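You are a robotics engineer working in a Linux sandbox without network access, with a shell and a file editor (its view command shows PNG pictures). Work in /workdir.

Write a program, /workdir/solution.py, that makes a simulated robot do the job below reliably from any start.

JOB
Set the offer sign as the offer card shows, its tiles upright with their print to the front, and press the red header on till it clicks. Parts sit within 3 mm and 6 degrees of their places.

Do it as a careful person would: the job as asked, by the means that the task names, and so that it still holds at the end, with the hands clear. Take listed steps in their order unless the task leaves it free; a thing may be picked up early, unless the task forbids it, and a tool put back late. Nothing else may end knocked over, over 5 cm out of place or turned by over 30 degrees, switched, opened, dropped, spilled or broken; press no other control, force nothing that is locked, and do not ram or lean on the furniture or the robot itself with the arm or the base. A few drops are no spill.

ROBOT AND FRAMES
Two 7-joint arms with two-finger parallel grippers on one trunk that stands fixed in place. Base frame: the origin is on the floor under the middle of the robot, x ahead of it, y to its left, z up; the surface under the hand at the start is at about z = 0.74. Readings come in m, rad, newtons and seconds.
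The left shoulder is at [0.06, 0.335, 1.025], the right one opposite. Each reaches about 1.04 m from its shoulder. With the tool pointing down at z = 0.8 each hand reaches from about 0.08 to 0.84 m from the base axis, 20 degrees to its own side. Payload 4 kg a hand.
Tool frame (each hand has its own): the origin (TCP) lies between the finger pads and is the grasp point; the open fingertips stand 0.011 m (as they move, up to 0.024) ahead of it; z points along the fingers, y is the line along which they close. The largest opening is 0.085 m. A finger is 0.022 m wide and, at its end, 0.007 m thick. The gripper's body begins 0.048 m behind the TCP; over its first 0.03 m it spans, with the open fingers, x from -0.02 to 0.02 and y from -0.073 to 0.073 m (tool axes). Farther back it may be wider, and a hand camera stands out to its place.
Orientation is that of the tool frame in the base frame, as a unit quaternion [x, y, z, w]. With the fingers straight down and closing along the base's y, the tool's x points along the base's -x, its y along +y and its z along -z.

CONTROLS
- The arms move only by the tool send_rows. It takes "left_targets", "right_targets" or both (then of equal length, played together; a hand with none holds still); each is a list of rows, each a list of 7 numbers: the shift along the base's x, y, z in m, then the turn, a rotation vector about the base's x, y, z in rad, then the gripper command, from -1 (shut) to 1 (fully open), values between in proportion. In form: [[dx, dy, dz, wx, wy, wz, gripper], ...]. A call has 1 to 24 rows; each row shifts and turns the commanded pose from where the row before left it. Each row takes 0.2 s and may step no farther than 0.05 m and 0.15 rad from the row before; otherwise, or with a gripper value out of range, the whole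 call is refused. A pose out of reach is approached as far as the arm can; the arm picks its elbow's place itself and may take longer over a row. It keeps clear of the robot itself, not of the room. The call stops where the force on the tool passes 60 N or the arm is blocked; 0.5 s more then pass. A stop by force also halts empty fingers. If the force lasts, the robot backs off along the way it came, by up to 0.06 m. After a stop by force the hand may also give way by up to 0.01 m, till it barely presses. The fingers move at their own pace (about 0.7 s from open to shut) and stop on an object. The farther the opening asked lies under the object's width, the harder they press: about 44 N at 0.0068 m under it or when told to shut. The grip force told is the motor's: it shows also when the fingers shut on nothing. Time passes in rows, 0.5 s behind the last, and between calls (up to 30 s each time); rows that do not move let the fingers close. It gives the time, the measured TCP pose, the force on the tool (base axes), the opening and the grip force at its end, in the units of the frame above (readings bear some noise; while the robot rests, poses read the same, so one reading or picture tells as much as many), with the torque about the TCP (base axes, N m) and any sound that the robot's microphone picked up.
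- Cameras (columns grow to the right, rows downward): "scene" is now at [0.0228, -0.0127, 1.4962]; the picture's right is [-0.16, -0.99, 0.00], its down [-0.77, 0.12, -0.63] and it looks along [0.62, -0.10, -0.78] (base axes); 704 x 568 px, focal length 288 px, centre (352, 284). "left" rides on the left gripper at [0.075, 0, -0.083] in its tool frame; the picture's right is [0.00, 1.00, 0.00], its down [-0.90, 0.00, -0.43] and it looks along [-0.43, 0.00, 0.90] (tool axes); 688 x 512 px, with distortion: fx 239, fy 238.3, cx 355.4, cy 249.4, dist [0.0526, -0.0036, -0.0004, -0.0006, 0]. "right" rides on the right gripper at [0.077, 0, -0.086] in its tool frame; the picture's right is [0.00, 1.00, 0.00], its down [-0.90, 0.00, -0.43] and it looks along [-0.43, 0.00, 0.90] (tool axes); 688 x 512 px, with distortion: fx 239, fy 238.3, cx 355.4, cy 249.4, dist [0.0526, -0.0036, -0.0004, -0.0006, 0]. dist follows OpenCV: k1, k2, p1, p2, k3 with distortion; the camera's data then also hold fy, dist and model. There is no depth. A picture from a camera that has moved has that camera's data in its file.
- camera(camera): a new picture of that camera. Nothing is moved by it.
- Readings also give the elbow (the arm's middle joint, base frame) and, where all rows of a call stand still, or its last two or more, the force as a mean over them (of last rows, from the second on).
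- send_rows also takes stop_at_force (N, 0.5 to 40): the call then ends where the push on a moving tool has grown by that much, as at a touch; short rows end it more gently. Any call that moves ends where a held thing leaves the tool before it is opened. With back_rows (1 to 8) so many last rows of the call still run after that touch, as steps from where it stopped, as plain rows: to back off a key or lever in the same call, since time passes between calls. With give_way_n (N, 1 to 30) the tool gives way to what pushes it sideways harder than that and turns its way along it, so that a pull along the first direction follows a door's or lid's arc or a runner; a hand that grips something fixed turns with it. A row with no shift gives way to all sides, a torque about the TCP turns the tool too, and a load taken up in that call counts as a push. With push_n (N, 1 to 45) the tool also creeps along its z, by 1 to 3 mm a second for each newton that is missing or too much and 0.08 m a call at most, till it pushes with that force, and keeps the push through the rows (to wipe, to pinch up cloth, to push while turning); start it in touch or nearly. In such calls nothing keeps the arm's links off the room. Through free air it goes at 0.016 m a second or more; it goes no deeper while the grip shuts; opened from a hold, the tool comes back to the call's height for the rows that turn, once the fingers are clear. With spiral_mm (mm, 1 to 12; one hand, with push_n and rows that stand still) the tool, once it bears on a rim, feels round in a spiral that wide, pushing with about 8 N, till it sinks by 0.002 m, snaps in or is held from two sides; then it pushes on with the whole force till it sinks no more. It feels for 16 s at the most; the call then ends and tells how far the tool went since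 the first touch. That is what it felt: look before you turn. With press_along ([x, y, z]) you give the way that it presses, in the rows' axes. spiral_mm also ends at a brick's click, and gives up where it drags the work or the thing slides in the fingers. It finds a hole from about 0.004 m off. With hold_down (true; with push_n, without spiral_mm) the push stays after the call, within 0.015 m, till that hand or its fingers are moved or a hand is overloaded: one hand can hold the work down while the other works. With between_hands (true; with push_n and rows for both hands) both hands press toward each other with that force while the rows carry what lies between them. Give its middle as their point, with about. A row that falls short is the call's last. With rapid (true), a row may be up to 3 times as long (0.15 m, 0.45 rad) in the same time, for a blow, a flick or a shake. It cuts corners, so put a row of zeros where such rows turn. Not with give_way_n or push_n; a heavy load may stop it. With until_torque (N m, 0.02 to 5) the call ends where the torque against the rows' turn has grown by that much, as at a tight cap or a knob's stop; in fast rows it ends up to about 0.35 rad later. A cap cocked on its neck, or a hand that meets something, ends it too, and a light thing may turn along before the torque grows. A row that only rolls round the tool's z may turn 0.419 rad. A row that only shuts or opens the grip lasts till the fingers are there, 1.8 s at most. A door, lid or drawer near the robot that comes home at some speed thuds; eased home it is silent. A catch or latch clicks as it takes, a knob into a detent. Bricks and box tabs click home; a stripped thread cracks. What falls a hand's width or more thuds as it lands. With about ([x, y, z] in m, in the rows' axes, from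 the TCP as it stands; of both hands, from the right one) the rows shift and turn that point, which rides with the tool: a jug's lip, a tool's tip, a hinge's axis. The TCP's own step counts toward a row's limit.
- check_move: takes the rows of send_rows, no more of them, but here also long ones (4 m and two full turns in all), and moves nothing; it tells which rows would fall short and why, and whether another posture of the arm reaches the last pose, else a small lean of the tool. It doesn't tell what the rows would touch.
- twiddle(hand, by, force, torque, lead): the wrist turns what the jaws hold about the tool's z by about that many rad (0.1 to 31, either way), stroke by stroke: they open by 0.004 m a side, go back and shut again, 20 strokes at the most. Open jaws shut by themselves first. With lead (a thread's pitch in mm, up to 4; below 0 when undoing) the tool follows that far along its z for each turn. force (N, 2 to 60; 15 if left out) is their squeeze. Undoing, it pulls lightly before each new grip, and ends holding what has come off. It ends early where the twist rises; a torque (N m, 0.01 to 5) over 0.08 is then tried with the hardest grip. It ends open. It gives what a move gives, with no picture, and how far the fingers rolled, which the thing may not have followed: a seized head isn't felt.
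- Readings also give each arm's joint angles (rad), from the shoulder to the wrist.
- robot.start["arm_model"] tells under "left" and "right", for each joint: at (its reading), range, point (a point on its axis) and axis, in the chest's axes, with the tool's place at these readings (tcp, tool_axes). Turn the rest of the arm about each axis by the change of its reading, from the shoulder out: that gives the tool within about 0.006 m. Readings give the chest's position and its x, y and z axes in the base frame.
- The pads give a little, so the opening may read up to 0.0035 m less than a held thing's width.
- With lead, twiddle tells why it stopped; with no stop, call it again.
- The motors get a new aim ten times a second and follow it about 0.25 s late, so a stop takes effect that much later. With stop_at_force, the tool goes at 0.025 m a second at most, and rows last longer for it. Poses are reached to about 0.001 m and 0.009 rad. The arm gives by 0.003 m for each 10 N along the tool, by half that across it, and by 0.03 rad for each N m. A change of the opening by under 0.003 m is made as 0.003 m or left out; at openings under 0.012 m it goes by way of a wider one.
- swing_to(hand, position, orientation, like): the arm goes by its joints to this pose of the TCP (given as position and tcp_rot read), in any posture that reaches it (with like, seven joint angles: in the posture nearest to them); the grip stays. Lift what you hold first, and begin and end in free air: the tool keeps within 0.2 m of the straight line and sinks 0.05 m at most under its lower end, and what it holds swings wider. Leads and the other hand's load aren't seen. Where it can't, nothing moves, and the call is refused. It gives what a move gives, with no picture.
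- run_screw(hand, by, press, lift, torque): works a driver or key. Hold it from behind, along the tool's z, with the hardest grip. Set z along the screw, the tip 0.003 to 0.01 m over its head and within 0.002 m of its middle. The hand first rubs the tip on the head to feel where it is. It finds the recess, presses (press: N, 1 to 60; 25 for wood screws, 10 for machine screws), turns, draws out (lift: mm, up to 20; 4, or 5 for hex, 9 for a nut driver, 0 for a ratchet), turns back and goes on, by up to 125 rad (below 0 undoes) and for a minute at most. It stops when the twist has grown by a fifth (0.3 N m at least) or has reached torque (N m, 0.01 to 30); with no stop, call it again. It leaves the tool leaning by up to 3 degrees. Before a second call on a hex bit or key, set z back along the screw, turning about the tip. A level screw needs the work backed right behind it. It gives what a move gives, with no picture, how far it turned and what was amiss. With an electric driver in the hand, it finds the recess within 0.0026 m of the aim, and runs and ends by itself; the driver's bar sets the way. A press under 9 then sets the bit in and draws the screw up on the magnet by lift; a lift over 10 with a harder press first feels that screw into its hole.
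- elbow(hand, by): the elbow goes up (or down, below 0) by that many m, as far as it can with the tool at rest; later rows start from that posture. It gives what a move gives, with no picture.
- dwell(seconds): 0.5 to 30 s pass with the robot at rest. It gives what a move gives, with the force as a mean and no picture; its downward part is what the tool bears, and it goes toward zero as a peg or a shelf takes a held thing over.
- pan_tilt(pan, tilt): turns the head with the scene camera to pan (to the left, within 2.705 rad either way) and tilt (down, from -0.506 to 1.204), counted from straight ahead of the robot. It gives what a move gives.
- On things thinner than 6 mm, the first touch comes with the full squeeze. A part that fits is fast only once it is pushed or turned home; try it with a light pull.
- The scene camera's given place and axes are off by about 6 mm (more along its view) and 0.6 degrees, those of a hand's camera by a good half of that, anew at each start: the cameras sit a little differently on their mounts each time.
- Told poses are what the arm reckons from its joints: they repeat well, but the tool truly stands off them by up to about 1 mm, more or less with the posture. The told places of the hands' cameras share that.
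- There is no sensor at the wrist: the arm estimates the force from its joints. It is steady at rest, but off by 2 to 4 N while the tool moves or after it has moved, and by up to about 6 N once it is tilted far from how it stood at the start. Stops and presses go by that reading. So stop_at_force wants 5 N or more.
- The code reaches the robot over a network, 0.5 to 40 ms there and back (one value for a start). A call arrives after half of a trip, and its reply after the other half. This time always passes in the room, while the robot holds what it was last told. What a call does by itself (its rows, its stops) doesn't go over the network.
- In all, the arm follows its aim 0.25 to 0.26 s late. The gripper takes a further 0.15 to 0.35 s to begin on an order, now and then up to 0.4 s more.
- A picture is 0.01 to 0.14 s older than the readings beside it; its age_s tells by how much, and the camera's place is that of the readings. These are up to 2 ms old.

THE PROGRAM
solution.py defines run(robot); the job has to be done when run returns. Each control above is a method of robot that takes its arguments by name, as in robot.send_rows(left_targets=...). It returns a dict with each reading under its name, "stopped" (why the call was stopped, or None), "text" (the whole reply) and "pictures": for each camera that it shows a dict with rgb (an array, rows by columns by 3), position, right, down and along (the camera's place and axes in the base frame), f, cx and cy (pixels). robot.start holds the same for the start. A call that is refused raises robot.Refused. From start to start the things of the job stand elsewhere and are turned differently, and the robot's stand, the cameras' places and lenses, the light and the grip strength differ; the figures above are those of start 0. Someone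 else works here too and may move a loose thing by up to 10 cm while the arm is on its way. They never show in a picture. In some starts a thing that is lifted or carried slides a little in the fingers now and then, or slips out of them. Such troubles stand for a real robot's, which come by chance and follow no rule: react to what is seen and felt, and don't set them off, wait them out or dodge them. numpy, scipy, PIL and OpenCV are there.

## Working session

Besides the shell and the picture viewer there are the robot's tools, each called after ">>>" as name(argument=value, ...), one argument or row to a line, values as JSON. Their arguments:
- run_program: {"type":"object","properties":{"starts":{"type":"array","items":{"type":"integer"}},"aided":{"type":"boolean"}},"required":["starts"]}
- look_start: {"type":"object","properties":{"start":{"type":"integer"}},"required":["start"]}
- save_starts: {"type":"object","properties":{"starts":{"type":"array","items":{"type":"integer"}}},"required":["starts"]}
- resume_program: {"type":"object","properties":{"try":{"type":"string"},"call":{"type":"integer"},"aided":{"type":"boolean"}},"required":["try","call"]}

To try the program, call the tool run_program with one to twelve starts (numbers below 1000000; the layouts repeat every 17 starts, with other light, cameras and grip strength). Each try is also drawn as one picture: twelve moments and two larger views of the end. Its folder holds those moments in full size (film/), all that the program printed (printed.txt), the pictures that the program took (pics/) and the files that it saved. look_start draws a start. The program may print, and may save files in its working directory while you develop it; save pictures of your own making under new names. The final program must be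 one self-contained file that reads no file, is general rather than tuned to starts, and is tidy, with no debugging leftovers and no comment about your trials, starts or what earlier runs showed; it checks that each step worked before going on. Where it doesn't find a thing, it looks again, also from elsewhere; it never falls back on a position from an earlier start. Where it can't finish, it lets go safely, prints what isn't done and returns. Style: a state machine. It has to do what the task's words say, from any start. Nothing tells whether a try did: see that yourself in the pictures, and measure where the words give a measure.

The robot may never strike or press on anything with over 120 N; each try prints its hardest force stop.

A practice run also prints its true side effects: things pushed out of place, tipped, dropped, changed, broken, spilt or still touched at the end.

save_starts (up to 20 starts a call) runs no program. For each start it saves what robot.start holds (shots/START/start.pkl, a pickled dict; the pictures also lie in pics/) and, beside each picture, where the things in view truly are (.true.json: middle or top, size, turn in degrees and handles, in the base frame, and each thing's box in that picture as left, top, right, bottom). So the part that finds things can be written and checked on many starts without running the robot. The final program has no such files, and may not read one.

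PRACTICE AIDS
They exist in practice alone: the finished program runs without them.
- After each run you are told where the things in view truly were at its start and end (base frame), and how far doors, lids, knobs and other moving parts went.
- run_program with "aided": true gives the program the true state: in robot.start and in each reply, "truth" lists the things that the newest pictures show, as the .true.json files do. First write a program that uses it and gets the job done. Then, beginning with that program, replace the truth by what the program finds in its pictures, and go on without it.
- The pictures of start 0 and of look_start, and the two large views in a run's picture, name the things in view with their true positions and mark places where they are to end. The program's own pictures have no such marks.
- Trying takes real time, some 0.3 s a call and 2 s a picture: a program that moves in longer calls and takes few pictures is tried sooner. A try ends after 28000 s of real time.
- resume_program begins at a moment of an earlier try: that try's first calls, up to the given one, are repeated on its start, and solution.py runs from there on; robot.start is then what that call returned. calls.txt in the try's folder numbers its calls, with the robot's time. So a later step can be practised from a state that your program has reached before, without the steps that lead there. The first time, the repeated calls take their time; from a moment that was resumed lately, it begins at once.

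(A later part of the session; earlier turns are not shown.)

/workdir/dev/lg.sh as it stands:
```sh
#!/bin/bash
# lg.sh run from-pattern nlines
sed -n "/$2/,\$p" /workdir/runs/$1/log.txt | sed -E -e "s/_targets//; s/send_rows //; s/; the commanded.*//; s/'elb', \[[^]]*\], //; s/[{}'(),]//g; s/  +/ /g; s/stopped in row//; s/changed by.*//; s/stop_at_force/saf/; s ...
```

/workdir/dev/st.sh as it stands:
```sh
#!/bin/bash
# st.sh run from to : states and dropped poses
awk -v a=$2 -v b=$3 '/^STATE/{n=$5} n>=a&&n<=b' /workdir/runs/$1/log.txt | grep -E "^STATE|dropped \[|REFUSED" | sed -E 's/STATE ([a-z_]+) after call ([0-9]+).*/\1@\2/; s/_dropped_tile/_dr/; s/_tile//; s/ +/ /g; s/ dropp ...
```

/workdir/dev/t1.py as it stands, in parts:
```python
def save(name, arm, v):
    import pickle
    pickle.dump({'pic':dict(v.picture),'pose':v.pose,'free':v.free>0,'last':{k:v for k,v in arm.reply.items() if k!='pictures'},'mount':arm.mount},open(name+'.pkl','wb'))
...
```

>>> run_program(
  starts=[52,54,58,63],
)

```text
start 52: the program ran to its end; ended at 1079 s after 605 calls; force stops 0; side effects: none; picture: runs/044_start52/film.png
truly, at the start (base frame, m): letter n tile middle [0.5, 0.3, 0.769], turned -114.0 degrees; figure seven tile middle [0.472, 0.236, 0.769], turned -114.0 degrees; letter s tile middle [0.443, 0.172, 0.769], turned -114.0 degrees; stroke tile middle [0.578, 0.266, 0.769], turned -114.0 degrees; letter d tile middle [0.521, 0.138, 0.769], turned -114.0 degrees; letter l tile middle [0.655, 0.231, 0.769], turned -114.0 degrees; letter p tile middle [0.568, -0.312, 0.769], turned -65.0 degrees; letter y tile middle [0.598, -0.375, 0.769], turned -65.0 degrees; rupee tile middle [0.628, -0.439, 0.769], turned -65.0 degrees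; letter i tile middle [0.645, -0.276, 0.769], turned -65.0 degrees; figure nine tile middle [0.675, -0.339, 0.769], turned -65.0 degrees; letter o tile middle [0.705, -0.403, 0.769], turned -65.0 degrees; red sign header middle [0.525, -0.062, 0.759], turned -105.0 degrees; figure six tile middle [0.549, 0.202, 0.769], turned -114.0 degrees; tile stand middle [0.549, 0.202, 0.748], turned -114.0 degrees
truly, at the end (base frame, m): letter n tile middle [0.67, -0.034, 0.831], turned -90.0 degrees; figure seven tile middle [0.67, -0.035, 0.785], turned -90.0 degrees; letter s tile middle [0.67, -0.137, 0.877], turned -90.0 degrees; stroke tile middle [0.671, -0.137, 0.785], turned -90.0 degrees; letter d tile middle [0.67, 0.017, 0.877], turned 90.0 degrees; letter l tile middle [0.67, -0.086, 0.831], turned -90.0 degrees; letter p tile middle [0.67, -0.085, 0.877], turned -90.0 degrees; letter y tile middle [0.67, -0.136, 0.831], turned -90.0 degrees; rupee tile middle [0.67, 0.017, 0.785], turned -90.0 degrees; letter i tile middle [0.67, -0.034, 0.877], turned -91.0 degrees; figure nine tile middle [0.67, -0.085, 0.785], turned -90.0 degrees; letter o tile middle [0.67, 0.018, 0.831], turned -90.0 degrees; red sign header middle [0.67, -0.06, 0.925], turned -90.0 degrees; figure six tile middle [0.55, 0.203, 0.769], turned -114.0 degrees; tile stand middle [0.55, 0.203, 0.748], turned -114.0 degrees; red bumper middle [0.57, -0.59, 0.751], turned -90.0 degrees
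The sign is set and the header is on.
t 1078.5 calls 603 elb 0.362 cpu 53 #85 insert_tile: the force on; #89 insert_tile: the force on; #109 carry_tile: thud; DROP3; #110 REC; pick; drag; pick; turn; shift; pick; #243 refused; #267 carry_tile: thud; DROP4; #268 REC; pick; #346 carry_tile: thud; DROP6; #347 REC; pick; #405 refused; #413 insert_tile: the force on; #417 insert_tile: the force on; DROP8; #456 REC; #474 insert_tile: the force on; #478 insert_tile: the force on; #482 insert_tile: the force on; #488 insert_tile: the force on; #492 insert_tile: the force on; #596 press_header: snap

start 54: the program ran to its end; ended at 1441 s after 737 calls; force stops 0; side effects: none; picture: runs/044_start54/film.png
truly, at the start (base frame, m): letter n tile middle [0.449, 0.27, 0.769], turned -77.0 degrees; figure seven tile middle [0.465, 0.201, 0.769], turned -77.0 degrees; letter s tile middle [0.481, 0.133, 0.769], turned -77.0 degrees; stroke tile middle [0.532, 0.289, 0.769], turned -77.0 degrees; letter d tile middle [0.563, 0.153, 0.769], turned -77.0 degrees; letter l tile middle [0.614, 0.308, 0.769], turned -77.0 degrees; letter p tile middle [0.536, -0.26, 0.769], turned -106.0 degrees; letter y tile middle [0.517, -0.327, 0.769], turned -106.0 degrees; rupee tile middle [0.498, -0.394, 0.769], turned -106.0 degrees; letter i tile middle [0.617, -0.283, 0.769], turned -106.0 degrees; figure nine tile middle [0.598, -0.35, 0.769], turned -106.0 degrees; letter o tile middle [0.579, -0.418, 0.769], turned -106.0 degrees; red sign header middle [0.557, -0.093, 0.759], turned -78.0 degrees; figure six tile middle [0.547, 0.221, 0.769], turned -77.0 degrees; tile stand middle [0.547, 0.221, 0.748], turned -77.0 degrees
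truly, at the end (base frame, m): letter n tile middle [0.67, -0.034, 0.831], turned -90.0 degrees; figure seven tile middle [0.67, -0.034, 0.785], turned -90.0 degrees; letter s tile middle [0.67, -0.137, 0.877], turned -90.0 degrees; stroke tile middle [0.671, -0.137, 0.785], turned -90.0 degrees; letter d tile middle [0.67, 0.017, 0.877], turned -90.0 degrees; letter l tile middle [0.67, -0.086, 0.831], turned -90.0 degrees; letter p tile middle [0.671, -0.086, 0.877], turned -90.0 degrees; letter y tile middle [0.67, -0.137, 0.831], turned -90.0 degrees; rupee tile middle [0.67, 0.016, 0.785], turned -90.0 degrees; letter i tile middle [0.67, -0.035, 0.877], turned -90.0 degrees; figure nine tile middle [0.67, -0.086, 0.785], turned -90.0 degrees; letter o tile middle [0.671, 0.017, 0.831], turned -90.0 degrees; red sign header middle [0.67, -0.06, 0.925], turned -90.0 degrees; figure six tile middle [0.547, 0.221, 0.769], turned -77.0 degrees; tile stand middle [0.547, 0.221, 0.748], turned -77.0 degrees; tile stand middle [0.598, -0.35, 0.748], turned -106.0 degrees
The sign is set and the header is on.
t 1440.7 calls 736 elb 0.3589 cpu 63 #85 insert_tile: the force on; #89 insert_tile: the force on; #107 carry_tile: thud; DROP3; #108 REC; pick; drag; pick; turn; shift; pick; #241 refused; #265 carry_tile: thud; DROP4; #266 REC; pick; shift; pick; turn; shift; pick; #404 carry_tile: thud; DROP5; #405 REC; pick; turn; shift; pick; #546 carry_tile: thud; DROP8; #547 REC; pick; shift; pick; #729 press_header: snap

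start 58: the program ran to its end; ended at 1153 s after 635 calls; force stops 0; side effects: none; picture: runs/044_start58/film.png
truly, at the start (base frame, m): letter n tile middle [0.529, 0.329, 0.769], turned -100.0 degrees; figure seven tile middle [0.517, 0.26, 0.769], turned -100.0 degrees; letter s tile middle [0.505, 0.191, 0.769], turned -100.0 degrees; stroke tile middle [0.613, 0.314, 0.769], turned -100.0 degrees; letter d tile middle [0.588, 0.176, 0.769], turned -100.0 degrees; letter l tile middle [0.697, 0.299, 0.769], turned -100.0 degrees; letter p tile middle [0.539, -0.294, 0.769], turned -56.0 degrees; letter y tile middle [0.578, -0.352, 0.769], turned -56.0 degrees; rupee tile middle [0.617, -0.41, 0.769], turned -56.0 degrees; letter i tile middle [0.61, -0.247, 0.769], turned -56.0 degrees; figure nine tile middle [0.649, -0.305, 0.769], turned -56.0 degrees; letter o tile middle [0.687, -0.363, 0.769], turned -56.0 degrees; red sign header middle [0.563, -0.013, 0.759], turned -97.0 degrees; tile stand middle [0.649, -0.305, 0.748], turned -56.0 degrees
truly, at the end (base frame, m): letter n tile middle [0.72, 0.016, 0.831], turned -90.0 degrees; figure seven tile middle [0.72, 0.016, 0.785], turned -90.0 degrees; letter s tile middle [0.72, -0.087, 0.877], turned -90.0 degrees; stroke tile middle [0.72, -0.087, 0.785], turned -90.0 degrees; letter d tile middle [0.72, 0.067, 0.877], turned -90.0 degrees; letter l tile middle [0.72, -0.036, 0.831], turned -90.0 degrees; letter p tile middle [0.721, -0.036, 0.877], turned -90.0 degrees; letter y tile middle [0.72, -0.087, 0.831], turned -90.0 degrees; rupee tile middle [0.72, 0.067, 0.785], turned -91.0 degrees; letter i tile middle [0.72, 0.015, 0.877], turned -90.0 degrees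; figure nine tile middle [0.72, -0.036, 0.785], turned -90.0 degrees; letter o tile middle [0.72, 0.066, 0.831], turned -90.0 degrees; red sign header middle [0.72, -0.01, 0.925], turned -90.0 degrees; figure six tile middle [0.598, 0.245, 0.769], turned -100.0 degrees; tile stand middle [0.601, 0.245, 0.748], turned -100.0 degrees; tile stand middle [0.649, -0.305, 0.748], turned -56.0 degrees
The sign is set and the header is on.
t 1153.4 calls 629 elb 0.361 cpu 40 #59 carry_tile: thud; DROP1; #60 REC; pick; shift; pick; #134 refused; #158 carry_tile: thud; DROP2; #159 REC; pick; #198 refused; shift; pick; #230 refused; #252 carry_tile: thud; DROP3; #253 REC; pick; turn; #306 refused; shift; pick; #339 refused; #428 insert_tile: the force on; DROP8; #447 REC; pick; shift; pick; #515 refused; #622 press_header: snap

start 63: the program ran to its end; ended at 1448 s after 810 calls; force stops 0; side effects: none; picture: runs/044_start63/film.png
truly, at the start (base frame, m): letter n tile middle [0.59, 0.4, 0.769], turned -86.0 degrees; figure seven tile middle [0.595, 0.331, 0.769], turned -86.0 degrees; letter s tile middle [0.601, 0.261, 0.769], turned -86.0 degrees; stroke tile middle [0.675, 0.407, 0.769], turned -86.0 degrees; letter d tile middle [0.686, 0.267, 0.769], turned -86.0 degrees; letter l tile middle [0.76, 0.413, 0.769], turned -86.0 degrees; letter p tile middle [0.574, -0.169, 0.769], turned -85.0 degrees; letter y tile middle [0.58, -0.238, 0.769], turned -85.0 degrees; rupee tile middle [0.586, -0.308, 0.769], turned -85.0 degrees; letter i tile middle [0.658, -0.161, 0.769], turned -85.0 degrees; figure nine tile middle [0.665, -0.231, 0.769], turned -85.0 degrees; letter o tile middle [0.671, -0.301, 0.769], turned -85.0 degrees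; red sign header middle [0.595, 0.058, 0.759], turned -94.0 degrees; tile stand middle [0.665, -0.231, 0.748], turned -85.0 degrees
truly, at the end (base frame, m): letter n tile middle [0.72, 0.066, 0.831], turned -90.0 degrees; figure seven tile middle [0.72, 0.066, 0.785], turned -90.0 degrees; letter s tile middle [0.721, -0.037, 0.877], turned -90.0 degrees; stroke tile middle [0.72, -0.036, 0.785], turned -89.0 degrees; letter d tile middle [0.72, 0.117, 0.877], turned -90.0 degrees; letter l tile middle [0.72, 0.014, 0.831], turned -90.0 degrees; letter p tile middle [0.72, 0.015, 0.877], turned -91.0 degrees; letter y tile middle [0.719, -0.036, 0.831], turned -90.0 degrees; rupee tile middle [0.72, 0.117, 0.785], turned -90.0 degrees; letter i tile middle [0.72, 0.066, 0.877], turned -91.0 degrees; figure nine tile middle [0.72, 0.014, 0.785], turned -90.0 degrees; letter o tile middle [0.72, 0.117, 0.831], turned -90.0 degrees; red sign header middle [0.72, 0.04, 0.925], turned -90.0 degrees; figure six tile middle [0.68, 0.337, 0.769], turned -86.0 degrees; tile stand middle [0.664, -0.231, 0.748], turned -85.0 degrees; tile stand middle [0.68, 0.337, 0.748], turned -86.0 degrees
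The sign is set and the header is on.
t 1448.5 calls 805 elb 0.358 cpu 52 #38 carry_tile: thud; DROP0; #39 REC; pick; turn; shift; pick; DROP2; #171 REC; pick; shift; pick; #300 carry_tile: thud; DROP5; #301 REC; pick; shift; pick; #372 refused; turn; shift; pick; pick; #466 refused; #474 insert_tile: the force on; #478 insert_tile: the force on; #498 carry_tile: thud; DROP6; #499 REC; pick; #537 refused; turn; shift; pick; #587 refused; #595 insert_tile: the force on; #599 insert_tile: the force on; #603 insert_tile: the force on; #607 insert_tile: the force on; #611 insert_tile: the force on; #615 insert_tile: the force on; #619 refused; shift; pick; again insert_tile/6; #798 press_header: snap
```

```bash
cd /workdir && dev/st.sh 044_start52 440 510; dev/lg.sh 044_start52 "STATE carry_tile after call 45" 40 | cut -c1-130; python3 - <<'EOF'
from PIL import Image, ImageDraw
import glob,os
num=lambda p:int(p.split('/')[-1][1:].split('_')[0])
fs=[f for f in sorted(glob.glob('runs/044_start52/v*.png'),key=num) if 445<=num(f)<=505]
fs=fs[:6]+fs[-3:]
sheet=Image.new('RGB',(3*460,3*340))
for k,f in enumerate(fs):
    im=Image.open(f).convert('RGB').crop((125,60,585,400)); ImageDraw.Draw(im).text((4,325),os.path.basename(f),fill=(255,255,0))
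    sheet.paste(im,(k%3*460,k//3*340))
sheet.save('pics/a.png')
EOF
```

```text
check@443 pick@445 carry@454 recover@456 check@458 pick@460 carry@467 insert@469 check@499 pick@501 carry@510 
STATE carry_tile after call 454 t 854.8 open 4
 #455 left: 7 t 856.8 l [0.5185 0.1402 0.9905] F [-1.7 -0.8 -2.8] gap 0.0688 [-0.5 0.8 0.5] 
 #456 left: 1 t 858.3 l [0.5185 0.1402 0.9904] F [-1.6 -0.8 -2.8] gap 0.0 [-0.5 0.8 0.5] 
STATE recover after call 456 t 858.3 open 4
 #457 swing_to t 862.6 l [0.4502 0.28 1.08] F [-2.1 -1.6 -3.1] gap 0.0 [-0.2 0.9 0.1] 
 #458 left: 2 t 863.5 l [0.4502 0.2798 1.0801] F [-2.2 -1.8 -3.1] gap 0.0 [-0.2 0.9 0.1] 
STATE check_tile after call 458 t 863.5 open 4
 #459 left: 10 t 866.6 l [0.4891 -0.0199 0.9891] F [-2.2 -1.8 -1.8] gap 0.0 [-0.2 0.7 -0.6] 
 #460 look v460_check_tile_l
 fit FRAME dark 0.98 [ 1.1 1.4 -0.3 0.7 -1.9 1.5] at [ 0.6707 -0.0588 0.7397]
 fit FRAME dark 0.98 [ 1.1 1.4 -0.3 0.7 -1.9 1.5] at [ 0.6707 -0.0588 0.7397]
 fit FRAME dark 0.98 [ 1.1 1.4 -0.3 0.7 -1.9 1.5] at [ 0.6707 -0.0588 0.7397]
STATE pick_tile after call 460 t 866.6 open 4
 #461 swing_to t 870.8 l [0.5178 0.1409 0.99] F [-1.7 -3.1 -0.4] gap 0.0 [-0.5 0.8 0.5] 
 #462 left: 5 t 873.1 l [0.5177 0.1411 0.8453] F [1.1 -1.9 0.3] gap 0.062 [-1.0 0.4 1.0] 
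 #463 look v463_pick_tile_l
 fit STAND wood 0.91 [-0.1 -0. -1.1 2.5 -0. 0.3] at [0.5495 0.2028 0.7389]
 fit STANDING_TILE any 0.44 [ 0.4 -2.1 0. 0.2 -0. 5.5] at [0.5208 0.1366 0.769 ]
 #464 left: 6 saf: 10 t 875.8 l [0.5174 0.1385 0.795] F [-1.2 -1.9 -0.1] gap 0.062 [-1.3 0.2 1.3] 
 #465 look v465_pick_tile_l
 fit STANDING_TILE any 0.51 [ 0.3 -0.6 0. 0.1 0.1 1.7] at [0.5208 0.1359 0.769 ]
 #466 left: 1 t 877.9 l [0.5175 0.1385 0.7952] F [-1.1 -1.5 -1.3] gap 0.0456 [-1.3 0.2 1.3] 
 #467 left: 4 t 879.2 l [0.5176 0.1384 0.8206] F [-0.3 -1.8 -1.5] gap 0.0456 [-1.1 0.3 1.1] 
STATE carry_tile after call 467 t 879.2 open 4
 #468 left: 10 t 881.8 l [0.5652 0.0167 0.9795] F [-0.6 -2.1 -1.6] gap 0.0456 [-0.6 1.0 -0.2] 
 #469 left: 4 t 883.1 l [0.6653 0.0165 0.9793] F [-0.8 -1.2 -1.9] gap 0.0456 [-0.7 1.1 -0.1] 
STATE insert_tile after call 469 t 883.1 open 4
 #470 look v470_insert_tile_l
 fit MARKED_TILE any 0.65 [-1.1 -0.2 -0.5 2.7 6.7 4.7] at [0.6681 0.0163 0.9527]
 fit MARKED_TILE any 0.68 [-1.3 -0.2 -0.9 2.4 6.7 4.3] at [0.668 0.0163 0.9522]
 fit TILE any 0.63 [-1.1 -0.2 -0.4 2.3 9. 3.3] at [0.6682 0.0163 0.9527]
 fit FRAME dark 0.78 [ 0.5 1. 0.4 1.1 -2.2 -0.8] at [ 0.6701 -0.0592 0.7404]
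 fit FRAME dark 0.79 [ 0.5 1. 0.4 1.1 -2.2 -0.7] at [ 0.6701 -0.0592 0.7404]
 fit FRAME dark 0.78 [ 0.5 1. 0.4 1.1 -2.2 -0.8] at [ 0.6701 -0.0592 0.7404]
 #471 left: 1 t 884.3 l [0.6659 0.0174 0.9715] F [-1.2 -0.5 -2.0] gap 0.0456 [-0.7 1.1 -0.1] 
 #472 look v472_insert_tile_l
 fit MARKED_TILE any 0.68 [-0.3 -0.1 -0.5 2.4 -4.6 5. ] at [0.6687 0.0171 0.9444]
 fit MARKED_TILE any 0.69 [-0.5 -0.1 -1.2 2.1 -6.1 5.2] at [0.6686 0.0171 0.9438]
 fit TILE any 0.63 [-0.2 -0.1 -0.4 2. 1.6 3.5] at [0.6689 0.0171 0.9445]
 fit FRAME dark 0.81 [ 0.4 1.4 0.7 1.4 -2.6 -1.7] at [ 0.67 -0.0588 0.7407]
```

View /workdir/pics/a.png

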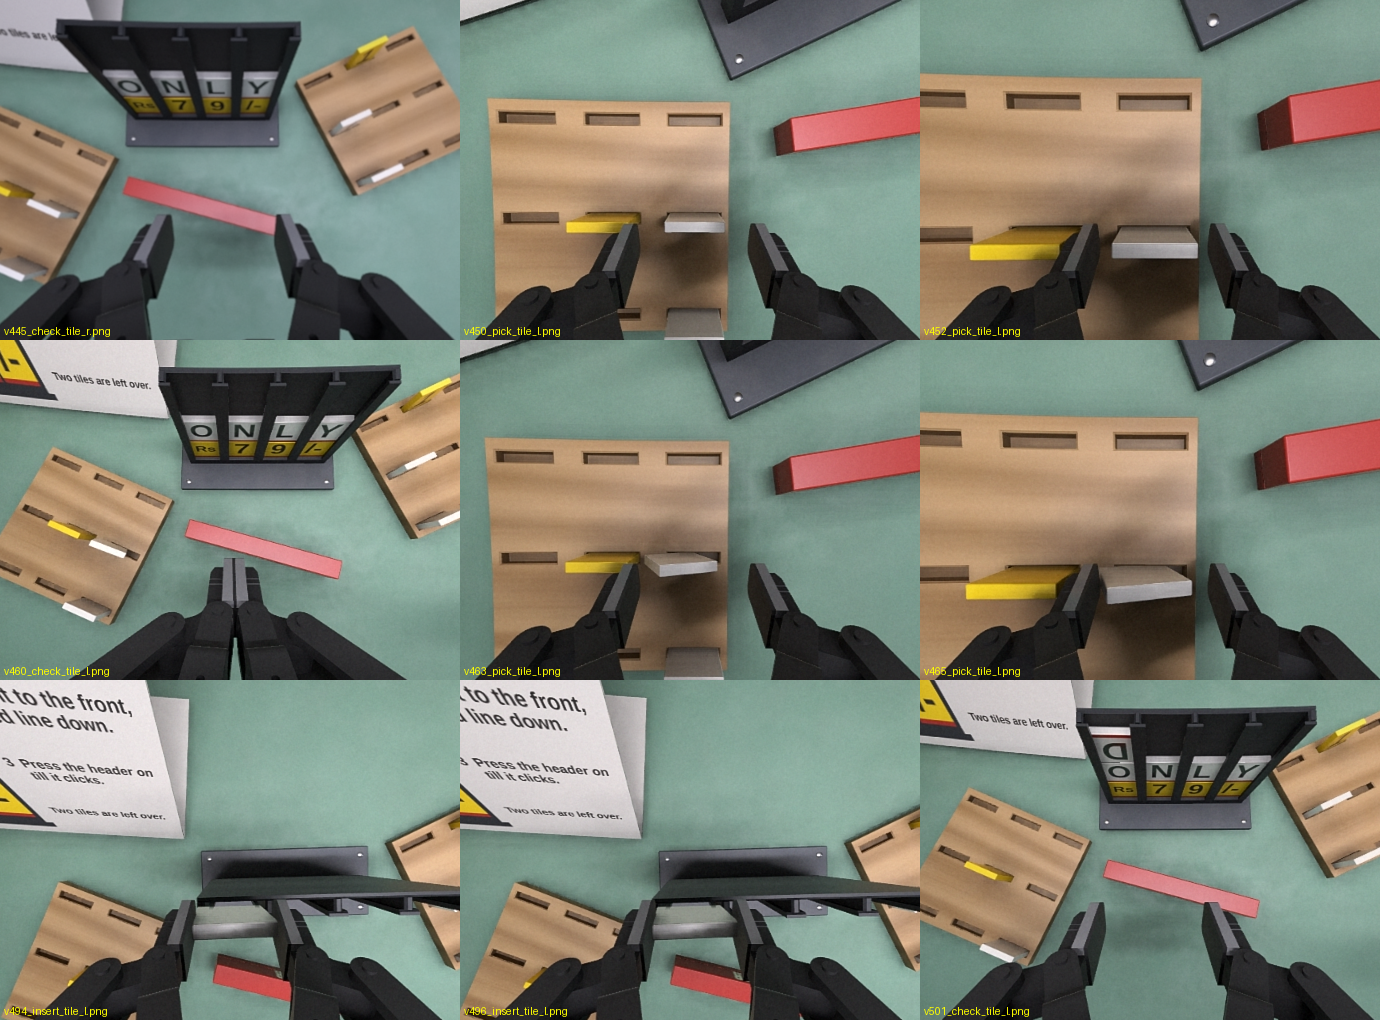

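```bash
cd /workdir && ls && wc -l src/*.py && cat src/p4.py
```

```text
dev
pics
runs
shots
solution.py
src
start0
  335 src/p1.py
  332 src/p2.py
  272 src/p3.py
  777 src/p4.py
 1716 total


# ---------------------------------------------------------------- the job

PLACES = list(itertools.product(range(ROWS), range(COLUMNS)))
TILE_OPENING, LEEWAY = 0.062, 0.014
TILE_TILTS = 22, 26, 30, 33, 46, 52
MATERIALS = {PLAIN_TILE: "any", MARKED_TILE: "any", HEADER: "red"}
NUDGES = [(0, 0), (1, 0), (-1, 0), (0, 1), (0, -1), (2, 0), (-2, 0), (-1, -1), (1, 1), (-1, 1), (1, -1)]


class Unfinished(Exception):
    """The job can't go on."""


def tile_grip(tilt):
    """The tool in a tile's axes, holding its side edges near the top."""
    return shift(z=0.017) @ leaning(tilt) @ shift(z=-0.01)


def header_grip(side, tilt, along):
    """The tool in the header's axes, holding its faces and leaning over one end."""
    return shift(0, side * along, 0.011) @ turn("z", -side * math.pi / 2) @ leaning(tilt) @ shift(z=-0.003)


def low_grip(shape, axes, tilt=0):
    """The tool in a thing's axes, coming down the z of other axes, the fingertips just over the thing's underside."""
    grip = axes @ shift(z=0.001 - np.abs(axes[:3, 2]) @ shape.size / 2) @ leaning(tilt)
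    return grip @ shift(FINGER_WIDTH / 2 * np.sign(tilt), 0, -fingertips(grip_width(shape, grip)))


def grip_width(shape, grip):
    return round(np.abs(grip[:3, 1]) @ shape.size, 3)


class Job:
    """The state machine: each state is a method that does one step, checks it and gives the next state."""

    def __init__(self, robot):
        self.robot = robot
        self.arms = {hand: Arm(robot, hand) for hand in HANDS}
        self.arm = None
        self.frame, self.frames, self.stands, self.header = None, {}, {}, None
        self.card, self.card_place, self.sources = None, None, {}
        self.open_places = list(PLACES)
        self.standing = set()
        self.dropped, self.dropped_shape, self.dropped_read = None, None, False
        self.shape, self.held, self.final_grip, self.pressed = None, None, None, False
        self.visits, self.chance = collections.Counter(), np.random.default_rng(0)

    # ------------------------------------------------------------ getting about and looking

    def park(self, arm):
        pose = shift(0.45, arm.middle + 0.34 * SIDES[arm.hand], 1.08) @ leaning(25)
        if apart(arm.aim, pose)[0] > 0.01:
            arm.travel(pose)

    def use(self, hand):
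        """Gives an arm to work with, once the other one is out of its way."""
        for other in self.arms.values():
            if other.hand != hand:
                self.park(other)
        self.arm = self.arms[hand]
        return self.arm

    def nearest_hand(self, pose):
        return "left" if pose[1, 3] > self.arms["left"].middle / 2 else "right"

    def glance(self):
        picture = self.robot.camera(camera="scene")["pictures"]["scene"]
        return View(picture, View.told(picture))

    def scene(self):
        """A picture of the whole table with the arms out of the way."""
        for arm in self.arms.values():
            self.park(arm)
        return self.glance()

    def lookouts(self, hand, middle):
        """Pictures of the table round a point, from one place after another."""
        for back, inward, height in ((0.13, 0, 1.05), (0.2, 0.08, 1.1), (0.07, -0.05, 1.13)):
            x, y = np.clip(middle[0, 3] - back, 0.33, 0.65), middle[1, 3] - inward * SIDES[hand]
            self.use(hand).travel(shift(x, y, height) @ leaning(25))
            yield self.arm.look()

    def search(self, hand, shape, material, middle, spread):
        """The exact pose of a thing that is on the table within a spread of a middle, or None."""
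        for view in self.lookouts(hand, middle):
            for guess in sweep(view, shape, material, middle, spread):
                pose = measure(view, shape, material, guess)
                if pose is not None:
                    return on_table(*pose[:2, 3], heading(pose))
        return None

    def spot_header(self, view):
        """Notes where a picture shows the header, which is to be kept clear of till its turn."""
        self.header = next(iter(find_bars(view, self.frame @ shift(-0.15), (0.35, 0.5))), self.header)

    def seen_frame(self, view):
        """The frame as the working hand's picture shows it, and how well; else as that hand last saw it.

        Each arm reckons its pose a little differently, so it goes by what it sees itself. A level hand hides the frame."""
        pose, share = find_frame(view, self.frame)
        if share < 0.45 or self.arm.tool[2, 2] > -0.3:
            return self.frames.get(self.arm.hand, self.frame), 0.0
        self.frames[self.arm.hand] = pose
        return pose, share

    def note_held(self, shape, pose, grip):
        """Notes how a thing that was at a pose sits in the fingers, which have squared and centred it."""
        self.shape, self.held = shape, placed((inv(self.arm.tool) @ pose)[:3, 3] * (1, 0, 1), inv(grip)[:3, :3])

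    def check_held(self, view):
        """Makes sure that the working arm still has its thing, and notes how a picture shows it in the fingers."""
        if not self.arm.holds():
            raise Hindered("the held thing is gone")
        pose = find_held(view, self.shape, MATERIALS[self.shape], self.arm.tool, self.held)
        if pose is not None:
            self.held = inv(self.arm.tool) @ pose

    def view_front(self):
        arm = self.use(self.arm.hand)
        arm.carry(self.frame @ shift(-0.18, 0.04 * SIDES[arm.hand], CLEAR_HEIGHT - TABLE) @ leaning(33))
        return arm.look()

    # ------------------------------------------------------------ room on the table

    def fixtures(self):
        return [(FRAME, self.frame)] + [(STAND, stand) for stand in self.stands.values()]

    def uprights(self):
        """The corners of the frame without its plate."""
        return apply(self.frame, FRAME.corners[1:].reshape(-1, 3))

    def standing_tiles(self):
        return [self.stands[side] @ STAND_SLOTS[slot] for side, slot in self.standing]

    def room(self, points):
        """How far points stay from the frame, the card, the stands, the tiles in them and a header that waits its turn."""
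        things = self.fixtures() + [(CARD, self.card_place)] + [(TILE, tile) for tile in self.standing_tiles()]
        things += [(HEADER, self.header)] * bool(self.open_places and self.header is not None)
        return min(shape.distance(apply(inv(pose), points)) for shape, pose in things)

    def clearance(self, tool, opening):
        """How far the hand at a pose stays from the table and from what is on it."""
        points = apply(tool @ shift(z=-0.002), hand_points(opening))
        return min(self.room(points), points[:, 2].min() - TABLE)

    def crowding(self, shape, pose):
        """The cost of a place for a thing: it is to have room round it, and be near the frame's front and in easy reach."""
        reach = min(math.dist(pose[:2, 3], shoulder[:2]) for shoulder in SHOULDERS.values())
        return (apart(pose, self.frame @ shift(-0.2))[0] + 7 * max(0, reach - 0.72)
                - 10 * min(self.room(apply(pose, shape.points)), 0.07))

    def support(self, points):
        """The heights of what is under points: the frame's plate, a stand or the table."""
        heights = np.zeros(len(points))
        for shape, pose in self.fixtures():
            length, width, height = shape.boxes[0, :, 1]
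            heights[(np.abs(apply(inv(pose), points)[:, :2]) < (length, width)).all(1)] = height
        return TABLE + heights

    def settled(self, shape, pose):
        """How a thing seen at a pose rests: with its middle as low as what is under it allows, or level on the frame."""
        pose = levelled(pose)
        if pose[2, 3] > TABLE + FRAME_TOP / 2:
            return pose
        flat = righted(pose)
        length, width, height = np.abs(inv(flat) @ pose)[:3, :3] @ shape.size / 2
        spots = grid(np.linspace(-1, 1, 15) * (length - 0.002), np.linspace(-1, 1, 25) * (width - 0.002), [1])
        along, across, bottom = linprog((0, 0, 1), -spots, -self.support(apply(flat, spots)), bounds=(None, None)).x
        tipped = flat @ shift(z=bottom - flat[2, 3]) @ turn("x", math.atan(across)) @ turn("y", -math.atan(along))
        return shift(*pose[:2, 3] - (tipped @ shift(z=height))[:2, 3]) @ tipped @ shift(z=height) @ inv(flat) @ pose

    # ------------------------------------------------------------ handling things that lie about

    def shake(self):
        """A chance addition to a plan's cost, so that repeated hindrances bring other plans to the fore."""
        hindrances = max(map(self.attempt, (self.recover, self.drag_tile, self.drag_header)))
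        return 2 * np.clip(hindrances, 0, 3) * self.chance.random()

    def ranked(self, plans):
        """The workable plans by their cost, which is their first part."""
        return sorted((plan for plan in plans if plan[0] < 12), key=lambda plan: plan[0] + self.shake())

    def fits(self, shape, pose, grip):
        tool, width = pose @ grip, grip_width(shape, grip)
        return (self.clearance(tool, width + LEEWAY) > 0.0015 and self.clearance(tool, width) > 0
                and self.clearance(poised(tool), width + LEEWAY) > 0.01)

    def grasp(self, hand, shape, pose, grip):
        """Takes a thing by a grip, measuring its pose again on the way down; tells whether the hand has it."""
        arm, width = self.use(hand), grip_width(shape, grip)
        arm.opening = width + LEEWAY
        arm.travel(poised(pose @ grip), pose @ grip)
        seen = measure(arm.look(), shape, MATERIALS[shape], pose)
        if seen is None:
            return False
        pose = slid(pose, seen)
        if not arm.move(poised(pose @ grip), pose @ grip, pace=0.01, stop_at_force=10):
            arm.move(poised(arm.aim))
            return False
        seen = measure(arm.look(), shape, MATERIALS[shape], pose)
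        if arm.take(width):
            self.note_held(shape, pose if seen is None else slid(pose, seen), grip)
        arm.move(raised(arm.aim, 0.01), poised(arm.aim), pace=0.01)
        return arm.holds()

    def drag_plans(self, shape, pose, spots):
        """The ways to set a fingertip on a thing: (cost, hand, tool, the height of the touch)."""
        for spot, tilt, yaw, spin in itertools.product(spots, (0, 25, 48), range(-180, 180, 15), QUARTERS):
            top = (righted(pose) @ shift(*spot, half_height(pose, shape)))[:3, 3]
            tool = shift(*top) @ turn("z", math.radians(yaw)) @ leaning(tilt) @ turn("z", spin)
            tool = tool @ shift(*np.sign(tool[2, :2].round(3)) * (FINGER_WIDTH / 2, 0.007), -fingertips(0))
            over = raised(tool, 0.015)
            clearance = min(self.clearance(over, 0), self.clearance(poised(over), 0)) if tilt or not spin else 0
            for hand in HANDS if clearance > 0.003 else ():
                cost = 1.5 * any(spot) + abs(math.sin(spin)) + 0.01 / clearance
                yield cost + self.arms[hand].effort(lifted(tool), tool), hand, tool, top[2]

    def drag(self, shape, pose, spots):
        """Draws a thing with a fingertip, set on one of some spots of its upper face, to where there is more room.

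        Gives the pose that it should have then."""
        moves = []
        for cost, hand, tool, top in self.ranked(self.drag_plans(shape, pose, spots))[:25]:
            cost += self.shake()
            moves += [(cost + 10 * self.crowding(shape, way @ pose) + self.shake() / 2, hand, tool, top, way)
                      for way in self.free_ways(self.arms[hand], shape, pose, tool)]
        if not moves:
            raise Unfinished("a part lies where the fingers can't get at it")
        _, hand, tool, top, way = min(moves, key=lambda move: move[0])
        arm = self.use(hand)
        arm.opening = 0
        arm.travel(poised(raised(tool, 0.015)), tool, way @ tool)
        arm.move(raised(tool, 0.02), pace=0.01, stop_at_force=6)
        grounded = raised(tool, self.support(pose[None, :3, 3])[0] - top)
        arm.move(raised(grounded, -0.002), pace=0.004, stop_at_force=6)
        if arm.tool[2, 3] > grounded[2, 3] + 0.002:
            arm.move(way @ arm.aim, pace=0.004, push_n=12, press_along=[0, 0, -1], stop_at_force=20)
        arm.move(raised(arm.tool, 0.01), poised(raised(arm.tool, 0.015)))
        return way @ pose

    def free_ways(self, arm, shape, pose, tool):
        """The level shifts on which neither a thing nor the hand on it comes nearer to anything than it may."""
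        least = min(self.room(apply(pose, shape.points)), 0) - 0.002
        yield shift()
        for angle in np.arange(16) * math.pi / 8:
            for length in np.arange(1, 11) * 0.015:
                way = shift(length * math.cos(angle), length * math.sin(angle))
                if (self.room(apply(way @ pose, shape.points)) < least or self.clearance(raised(way @ tool, 0.005), 0) < 0.003
                        or arm.effort(lifted(way @ tool), way @ tool) > 12):
                    break
                yield way

    def meeting(self, taker, grip, onward):
        """The pose at which the held thing is easiest to take by a grip, from which the tool goes on to onward poses."""
        giver = self.arm
        grips = {giver.hand: inv(self.held), taker.hand: grip}
        opposed = Rotation.align_vectors([(0, 1, 0)], [grips["right"][:3, 2] - grips["left"][:3, 2]])[0].as_matrix()

        def cost(pose):
            given, taken = pose @ grips[giver.hand], pose @ grip
            return (giver.effort(given, backed_off(giver.hand, given)) + 5 * max(0, given[2, 2])
                    + taker.effort(backed_off(taker.hand, taken), taken, *onward) + 5 * max(0, taken[2, 2]))

        return min((shift(x, self.frame[1, 3] + y, 1.04) @ turn("y", roll) @ placed((0, 0, 0), opposed)
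                    for x, y, roll in grid((0.45, 0.52), (0, -0.06, -0.12), np.radians(range(0, 360, 15)))), key=cost)

    def hand_over(self, grip, *onward):
        """The other hand takes the held thing by a grip."""
        giver, taker, width = self.arm, self.arms[OTHER[self.arm.hand]], grip_width(self.shape, grip)
        pose = self.meeting(taker, grip, onward)
        given = pose @ inv(self.held)
        giver.travel(shift(y=0.1 * SIDES[giver.hand]) @ given, given)
        taker.opening = width + 0.024
        taker.travel(backed_off(taker.hand, pose @ grip), pose @ grip, *onward)
        giver.go(given)
        try:
            taker.go(pose @ grip @ shift(z=-0.08))
            for backs in ((0.08, 0.04), (0.04, 0)):
                self.check_held(taker.look())
                taker.go(*(giver.tool @ self.held @ grip @ shift(z=-back) for back in backs), pace=0.01, stop_at_force=10)
            if not taker.take(width):
                raise Hindered("the other hand didn't get hold")
        except Hindered:
            taker.move(taker.aim @ shift(z=-0.08), backed_off(taker.hand, taker.aim))
< truncated lines 301-503 >
...e if self.open_places else self.find_header

    # ------------------------------------------------------------ states: a tile that was dropped

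    def stray_tiles(self, view, middle, reach):
        """How tiles would lie where a picture shows patches of their size and colour outside the slots and the frame."""
        known = [self.uprights()] + [apply(tile, TILE.corners[0] * (2.2, 1.25, 1.25)) for tile in self.standing_tiles()]
        if self.header is not None:
            known.append(apply(self.header, HEADER.corners[0] * (1, 0.4, 1)))
        view = view.without(known)
        return [self.settled(TILE, pose @ turn("y", math.pi / 2))
                for material in (self.card[self.open_places[0]].colour, "tile")
                for pose, length, _ in patches(view, material, TABLE + 0.012, middle, reach) if 0.028 < length < 0.08]

    def stray_spots(self):
        """Where pictures show something like the wanted tile: first before and beside the frame, then behind it."""
        side = self.sources[self.open_places[0]][0]
        for hand, middle in ((side, self.frame @ shift(-0.1, 0.12 * SIDES[side])), (OTHER[side], self.frame)):
            for view in self.lookouts(hand, middle):
                self.spot_header(view)
                yield from self.stray_tiles(view, self.frame @ shift(-0.17), (0.27, 0.48))
        for view in self.close_looks(self.frame @ shift(0.12)):
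            yield from self.stray_tiles(view, self.frame @ shift(0.12, -0.14), (0.13, 0.29))

    def likely_spots(self):
        """Where the wanted tile may be: where it was left, then each spot that shows something like it."""
        if self.dropped is not None:
            yield self.dropped
        passed = []
        for spot in self.stray_spots():
            if all(apart(spot, other)[0] > 0.03 for other in passed):
                passed.append(spot)
                yield spot

    def find_dropped_tile(self):
        return next(filter(None, map(self.inspect, self.likely_spots())), self.find_stand)

    def close_looks(self, spot):
        """Pictures of a spot from several sides, as a tile's face may glare in some."""
        arm = self.use(self.nearest_hand(spot))
        for back, aside in ((0.1, 0.1), (0.1, -0.1), (0, 0), (0.16, 0), (0, 0.16), (0, -0.16)):
            x, y = min(spot[0, 3] - back, self.frame[0, 3] + 0.05), spot[1, 3] + aside * SIDES[arm.hand]
            tool = arm.vantage(np.array([x, y, CLEAR_HEIGHT + 0.08]), spot[:3, 3] + grid((-0.05, 0.05), (-0.05, 0.05), [0]))
            if tool is not None:
                self.use(arm.hand).travel(tool)
                yield arm.look()

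    def inspect(self, spot):
        """The state that deals with the wanted tile if that may be what rests at a spot, else None."""
        wanted, views, spots = self.card[self.open_places[0]], [], []
        for count, view in enumerate(self.close_looks(spot), 1):
            near = min(self.stray_tiles(view, spot, (0.12, 0.12)), key=lambda near: apart(near, spot)[0], default=None)
            if near is not None and apart(near, spot)[0] < 0.04:
                behind = view.pose[0, 3] < self.frame[0, 3] < near[0, 3]
                views.append(view.without([self.uprights()] * int(behind)))
                spots.append(near)
            if len(views) == 4 or count - len(views) == 4:
                break
        if len(views) < 2:
            return None
        shape, tile, share = measure_loose_tile(views, spots, wanted.colour, self.settled)
        if (np.median([colour_share(view, tile, wanted.colour) for view in views]) < 0.7
                or apply(tile, TILE.points)[:, 2].min() < TABLE - 0.01
                or any(apart(tile, other)[0] < 0.014 for other in self.standing_tiles())):
            return None
        likeness = [read_tile(view, tile).likeness(wanted) for view in views if shape is MARKED_TILE and facing(view, tile) > 0.6]
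        if share > 0.6 and likeness and max(likeness) < 0.87 - 0.02 * self.attempt(self.find_dropped_tile):
            return None
        self.dropped, self.dropped_shape, self.dropped_read = tile, shape, bool(likeness)
        return self.pick_dropped_tile if share > 0.6 else self.drag_tile

    def tile_plans(self, tile):
        """The ways to take up a tile that rests at a pose: (cost, hand, grip, the state that follows)."""
        above, face = raised(self.mouth(self.frame, self.open_places[0][1]), 0.04), turn("y", -math.pi / 2)
        for hand, arm in self.arms.items():
            if self.dropped_read:
                grip = low_grip(TILE, face @ shift(0.014))
                cost = arm.effort(lifted(tile @ grip), tile @ grip) + arm.effort(withdrawn(above @ grip), above @ grip)
                yield cost, hand, grip, self.carry_tile
            for back, angle in itertools.product((0, math.pi), QUARTERS):
                axes = turn("z", back) @ turn("x", angle)
                grips = [(1 + abs(tilt) / 50, axes @ tile_grip(tilt)) for tilt in (0, 25, -25, 45)]
                grips += [(abs(tilt) / 20 + 800 * lift + 50 * abs(along),
                           low_grip(TILE, axes @ face @ shift(along, 0, lift), tilt))
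                          for tilt in (0, 20, -20, 38, -38, 60, -60)
                          for lift, along in ((0, 0), (0, -0.01), (0, 0.01), (0.0015, 0), (0.003, 0))]
                for awkward, grip in grips:
                    if (tile @ grip)[2, 2] < -0.45:
                        cost = awkward + arm.effort(lifted(tile @ grip), tile @ grip)
                        if back and not awkward:
                            yield cost, hand, grip, self.turn_tile
                        else:
                            yield cost + 3 + (grip[0, 2] < -0.5), hand, grip, self.shift_tile

    def pick_dropped_tile(self):
        tile = self.dropped
        for _, hand, grip, onward in self.ranked(self.tile_plans(tile)):
            if self.fits(TILE, tile, grip):
                if self.grasp(hand, self.dropped_shape, tile, grip):
                    self.dropped = None
                    return onward
                return self.drag_tile if self.attempt(self.pick_dropped_tile) % 2 else self.find_dropped_tile
        return self.drag_tile

    def drag_tile(self):
        self.dropped = self.drag(TILE, self.dropped, 0.014 * np.array(NUDGES[:5]))
        return self.find_dropped_tile

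    def shift_tile(self):
        self.put_down(self.arm)
        return self.find_dropped_tile

    def turn_tile(self):
        """The other hand takes a tile that lay on its face from the front, by the other two edges."""
        across = turn("x", math.pi / 2 * (abs(self.held[1, 1]) > 0.5))
        self.hand_over(across @ shift(TILE_SIZE[0] / 2 + 0.006) @ leaning(90) @ shift(z=-fingertips(TILE_SIZE[1])))
        return self.shift_tile

    # ------------------------------------------------------------ states: the header

    def seat(self, frame):
        """The header's pose when it is home on the frame."""
        return levelled(frame @ shift(-0.0003, 0, FRAME_TOP + HEADER_SIZE[2] / 2 - HEADER_SKIRT))

    def find_header(self):
        middle = self.frame @ shift(-0.15)
        middle = next(iter(find_bars(self.scene(), middle, (0.35, 0.6))), middle)
        bars = []
        for view in self.lookouts(self.nearest_hand(middle), middle):
            for bar in find_bars(view, middle, (0.35, 0.5)):
                header = measure_header(view, bar, self.settled)
                self.header = None if header is None else self.read_header(header)
                if self.header is not None:
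                    return self.pick_header
                bars.append(bar if header is None else header)
        if len(bars) > 1 and apart(bars[-1], bars[-2])[0] < 0.03:
            self.header = bars[-1]
            return self.drag_header
        self.robot.pan_tilt(pan=0, tilt=0.85 + 0.1 * (self.attempt(self.find_header) % 3))
        return self.find_header

    def read_header(self, header):
        """The header's pose with its top told from its open side, by looks from either side; or None."""
        arm, flat = self.arm, righted(header)
        for eye in sorted(apply(flat, grid((-0.15, 0.15), (0, 0.08), [0.2])), key=lambda eye: eye[0]):
            tool = arm.vantage(eye, apply(flat, grid([0], (-0.12, 0.12), [0])))
            if tool is not None and self.clearance(tool, arm.opening) > 0.02 and tool[2, 3] > TABLE + 0.08:
                arm.travel(tool)
                view = arm.look()
                pose = measure(view, HEADER, "red", header)
                pose = None if pose is None else orient_header(view, pose)
                if pose is not None:
                    return pose
        return None

    def header_plans(self):
        """The ways to get the header onto the frame: (cost, its pose, hand, grip, the other hand's grip or None)."""
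        above, found = raised(self.seat(self.frame), 0.02), self.settled(HEADER, self.header)
        for hand, tilt in itertools.product(HANDS, (20, 30, 40, 50)):
            arm, other, side = self.arms[hand], self.arms[OTHER[hand]], SIDES[hand]
            for header in (found, found @ turn("z", math.pi)):
                if header[2, 2] > 0.9:
                    for along in (0, 0.025, -0.025):
                        grip = header_grip(side, tilt, along)
                        cost = arm.effort(*np.array([header, raised(header, 0.22)]) @ grip) + arm.effort(above @ grip)
                        yield cost + tilt / 50 + 10 * abs(along), header, hand, grip, None
                elif tilt > 20:
                    final = header_grip(side, tilt, 0.03)
                    axes = inv(header) @ righted(header) @ shift(y=-0.025 * side) @ turn("z", -side * math.pi / 2)
                    grip = low_grip(HEADER, axes)
                    cost = other.effort(*np.array([header, raised(header, 0.22)]) @ grip) + arm.effort(above @ final)
                    yield cost + tilt / 50, header, OTHER[hand], grip, final

    def pick_header(self):
        for _, header, hand, grip, self.final_grip in self.ranked(self.header_plans()):
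            if self.fits(HEADER, header, grip):
                if not self.grasp(hand, HEADER, header, grip):
                    return self.find_header
                return self.set_header if self.final_grip is None else self.turn_header
        return self.drag_header

    def drag_header(self):
        self.drag(HEADER, self.header, grid([0], (0, 0.05, -0.05)))
        return self.find_header

    def turn_header(self):
        above = raised(self.seat(self.frame), 0.02)
        self.hand_over(self.final_grip, above @ self.final_grip)
        self.arm.travel(self.hover() @ inv(self.held), above @ inv(self.held))
        return self.set_header

    def hover(self):
        """Where the header is held for a look at it and the frame together."""
        return self.seat(self.frame) @ shift(-0.1, 0, HEADER_SKIRT + 0.02)

    def set_header(self):
        arm = self.arm
        arm.carry(self.hover() @ inv(self.held), self.seat(self.frame) @ inv(self.held))
        view = arm.look()
        self.check_held(view)
        seat = self.seat(self.seen_frame(view)[0])
        arm.go(self.hover() @ inv(self.held))
        arm.clicked = self.pressed = False
        for count, nudge in enumerate(NUDGES[:1] + NUDGES):
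            arm.go(raised(seat, HEADER_SKIRT + 0.02) @ inv(self.held), pace=0.02)
            self.check_held(arm.look())
            seated = seat @ shift(*0.0015 * np.array(nudge)) @ inv(self.held)
            arm.go(raised(seated, HEADER_SKIRT + 0.02), raised(seated, HEADER_SKIRT + 0.004), pace=0.01)
            arm.move(raised(seated, -0.004), pace=0.003, stop_at_force=10)
            if not arm.holds() or arm.tool[2, 3] - seated[2, 3] < 0.003 + 0.0005 * min(count, 4):
                arm.release()
                arm.go(raised(arm.aim, 0.05))
                return self.check_header
        raise Unfinished("the header doesn't go onto the frame")

    def check_header(self):
        view = self.view_front()
        seat = self.seat(self.seen_frame(view)[0])
        start = hunt([view], HEADER, "red", raised(seat, 0.004), (0.008, 0.03, 0.006, 0.04, 0, 0.05))
        header, share = fit([view], HEADER, "red", start, (0.003, 0.005, 0.003, 0.03, 0.02, 0.03))
        if share < 0.5:
            return self.find_header
        ends = grid([0], (-0.1, 0.1), [0])
        misses = apply(inv(seat) @ header, ends) - ends
        if np.abs(misses[:, :2]).max() > 0.005 or misses[:, 2].max() > 0.003:
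            self.header, self.pressed = header, False
            return self.pick_header
        return None if self.pressed else self.press_header

    def press_header(self):
        arm = self.arm
        touch = self.seat(self.frame) @ shift(0.009, 0, HEADER_SIZE[2] / 2 + 0.006) @ leaning(33) @ shift(z=-fingertips(0))
        arm.opening = 0
        arm.travel(raised(touch, 0.02))
        arm.move(raised(touch, -0.006), pace=0.004, stop_at_force=8)
        for _ in range(16):
            if arm.clicked or np.linalg.norm(arm["force"]) > 51 or touch[2, 3] - arm.tool[2, 3] > 0.008:
                break
            arm.push(0.003)
        self.pressed = arm.clicked or (np.linalg.norm(arm["force"]) > 48 and self.attempt(self.press_header) > 0)
        arm.move(raised(touch, 0.03), pace=0.01)
        arm.grip(FULL_GAP)
        return self.check_header

    # ------------------------------------------------------------ the machine

    def attempt(self, state):
        """How often the job has been in a state before, since the last tile went in."""
        return self.visits[state.__name__, len(self.open_places)] - 1

    def step(self, state):
        self.visits[state.__name__, len(self.open_places)] += 1
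        if self.attempt(state) > 9:
            raise Unfinished(f"the step '{state.__name__}' keeps failing")
        try:
            return state()
        except Hindered:
            return self.recover

    def recover(self):
        """Frees the hands and takes the job up again where it stands."""
        self.free_hands()
        if not self.sources:
            return self.survey
        return self.check_tile if self.open_places else self.check_header

    def free_hands(self):
        for arm in sorted(self.arms.values(), key=Arm.holds):
            self.put_down(arm)
            self.park(arm)

    def run(self):
        state = self.calibrate
        try:
            while state:
                state = self.step(state)
            print("The sign is set and the header is on.")
        except (Unfinished, self.robot.Refused) as trouble:
            missing = f"{len(self.open_places)} of the tiles and the header" if self.open_places else "the header"
            print(f"Not done: {missing} couldn't be set ({trouble}).")
        for _ in range(3):
            with contextlib.suppress(Hindered, self.robot.Refused):
                self.free_hands()
                break


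def run(robot):
    Job(robot).run()
```

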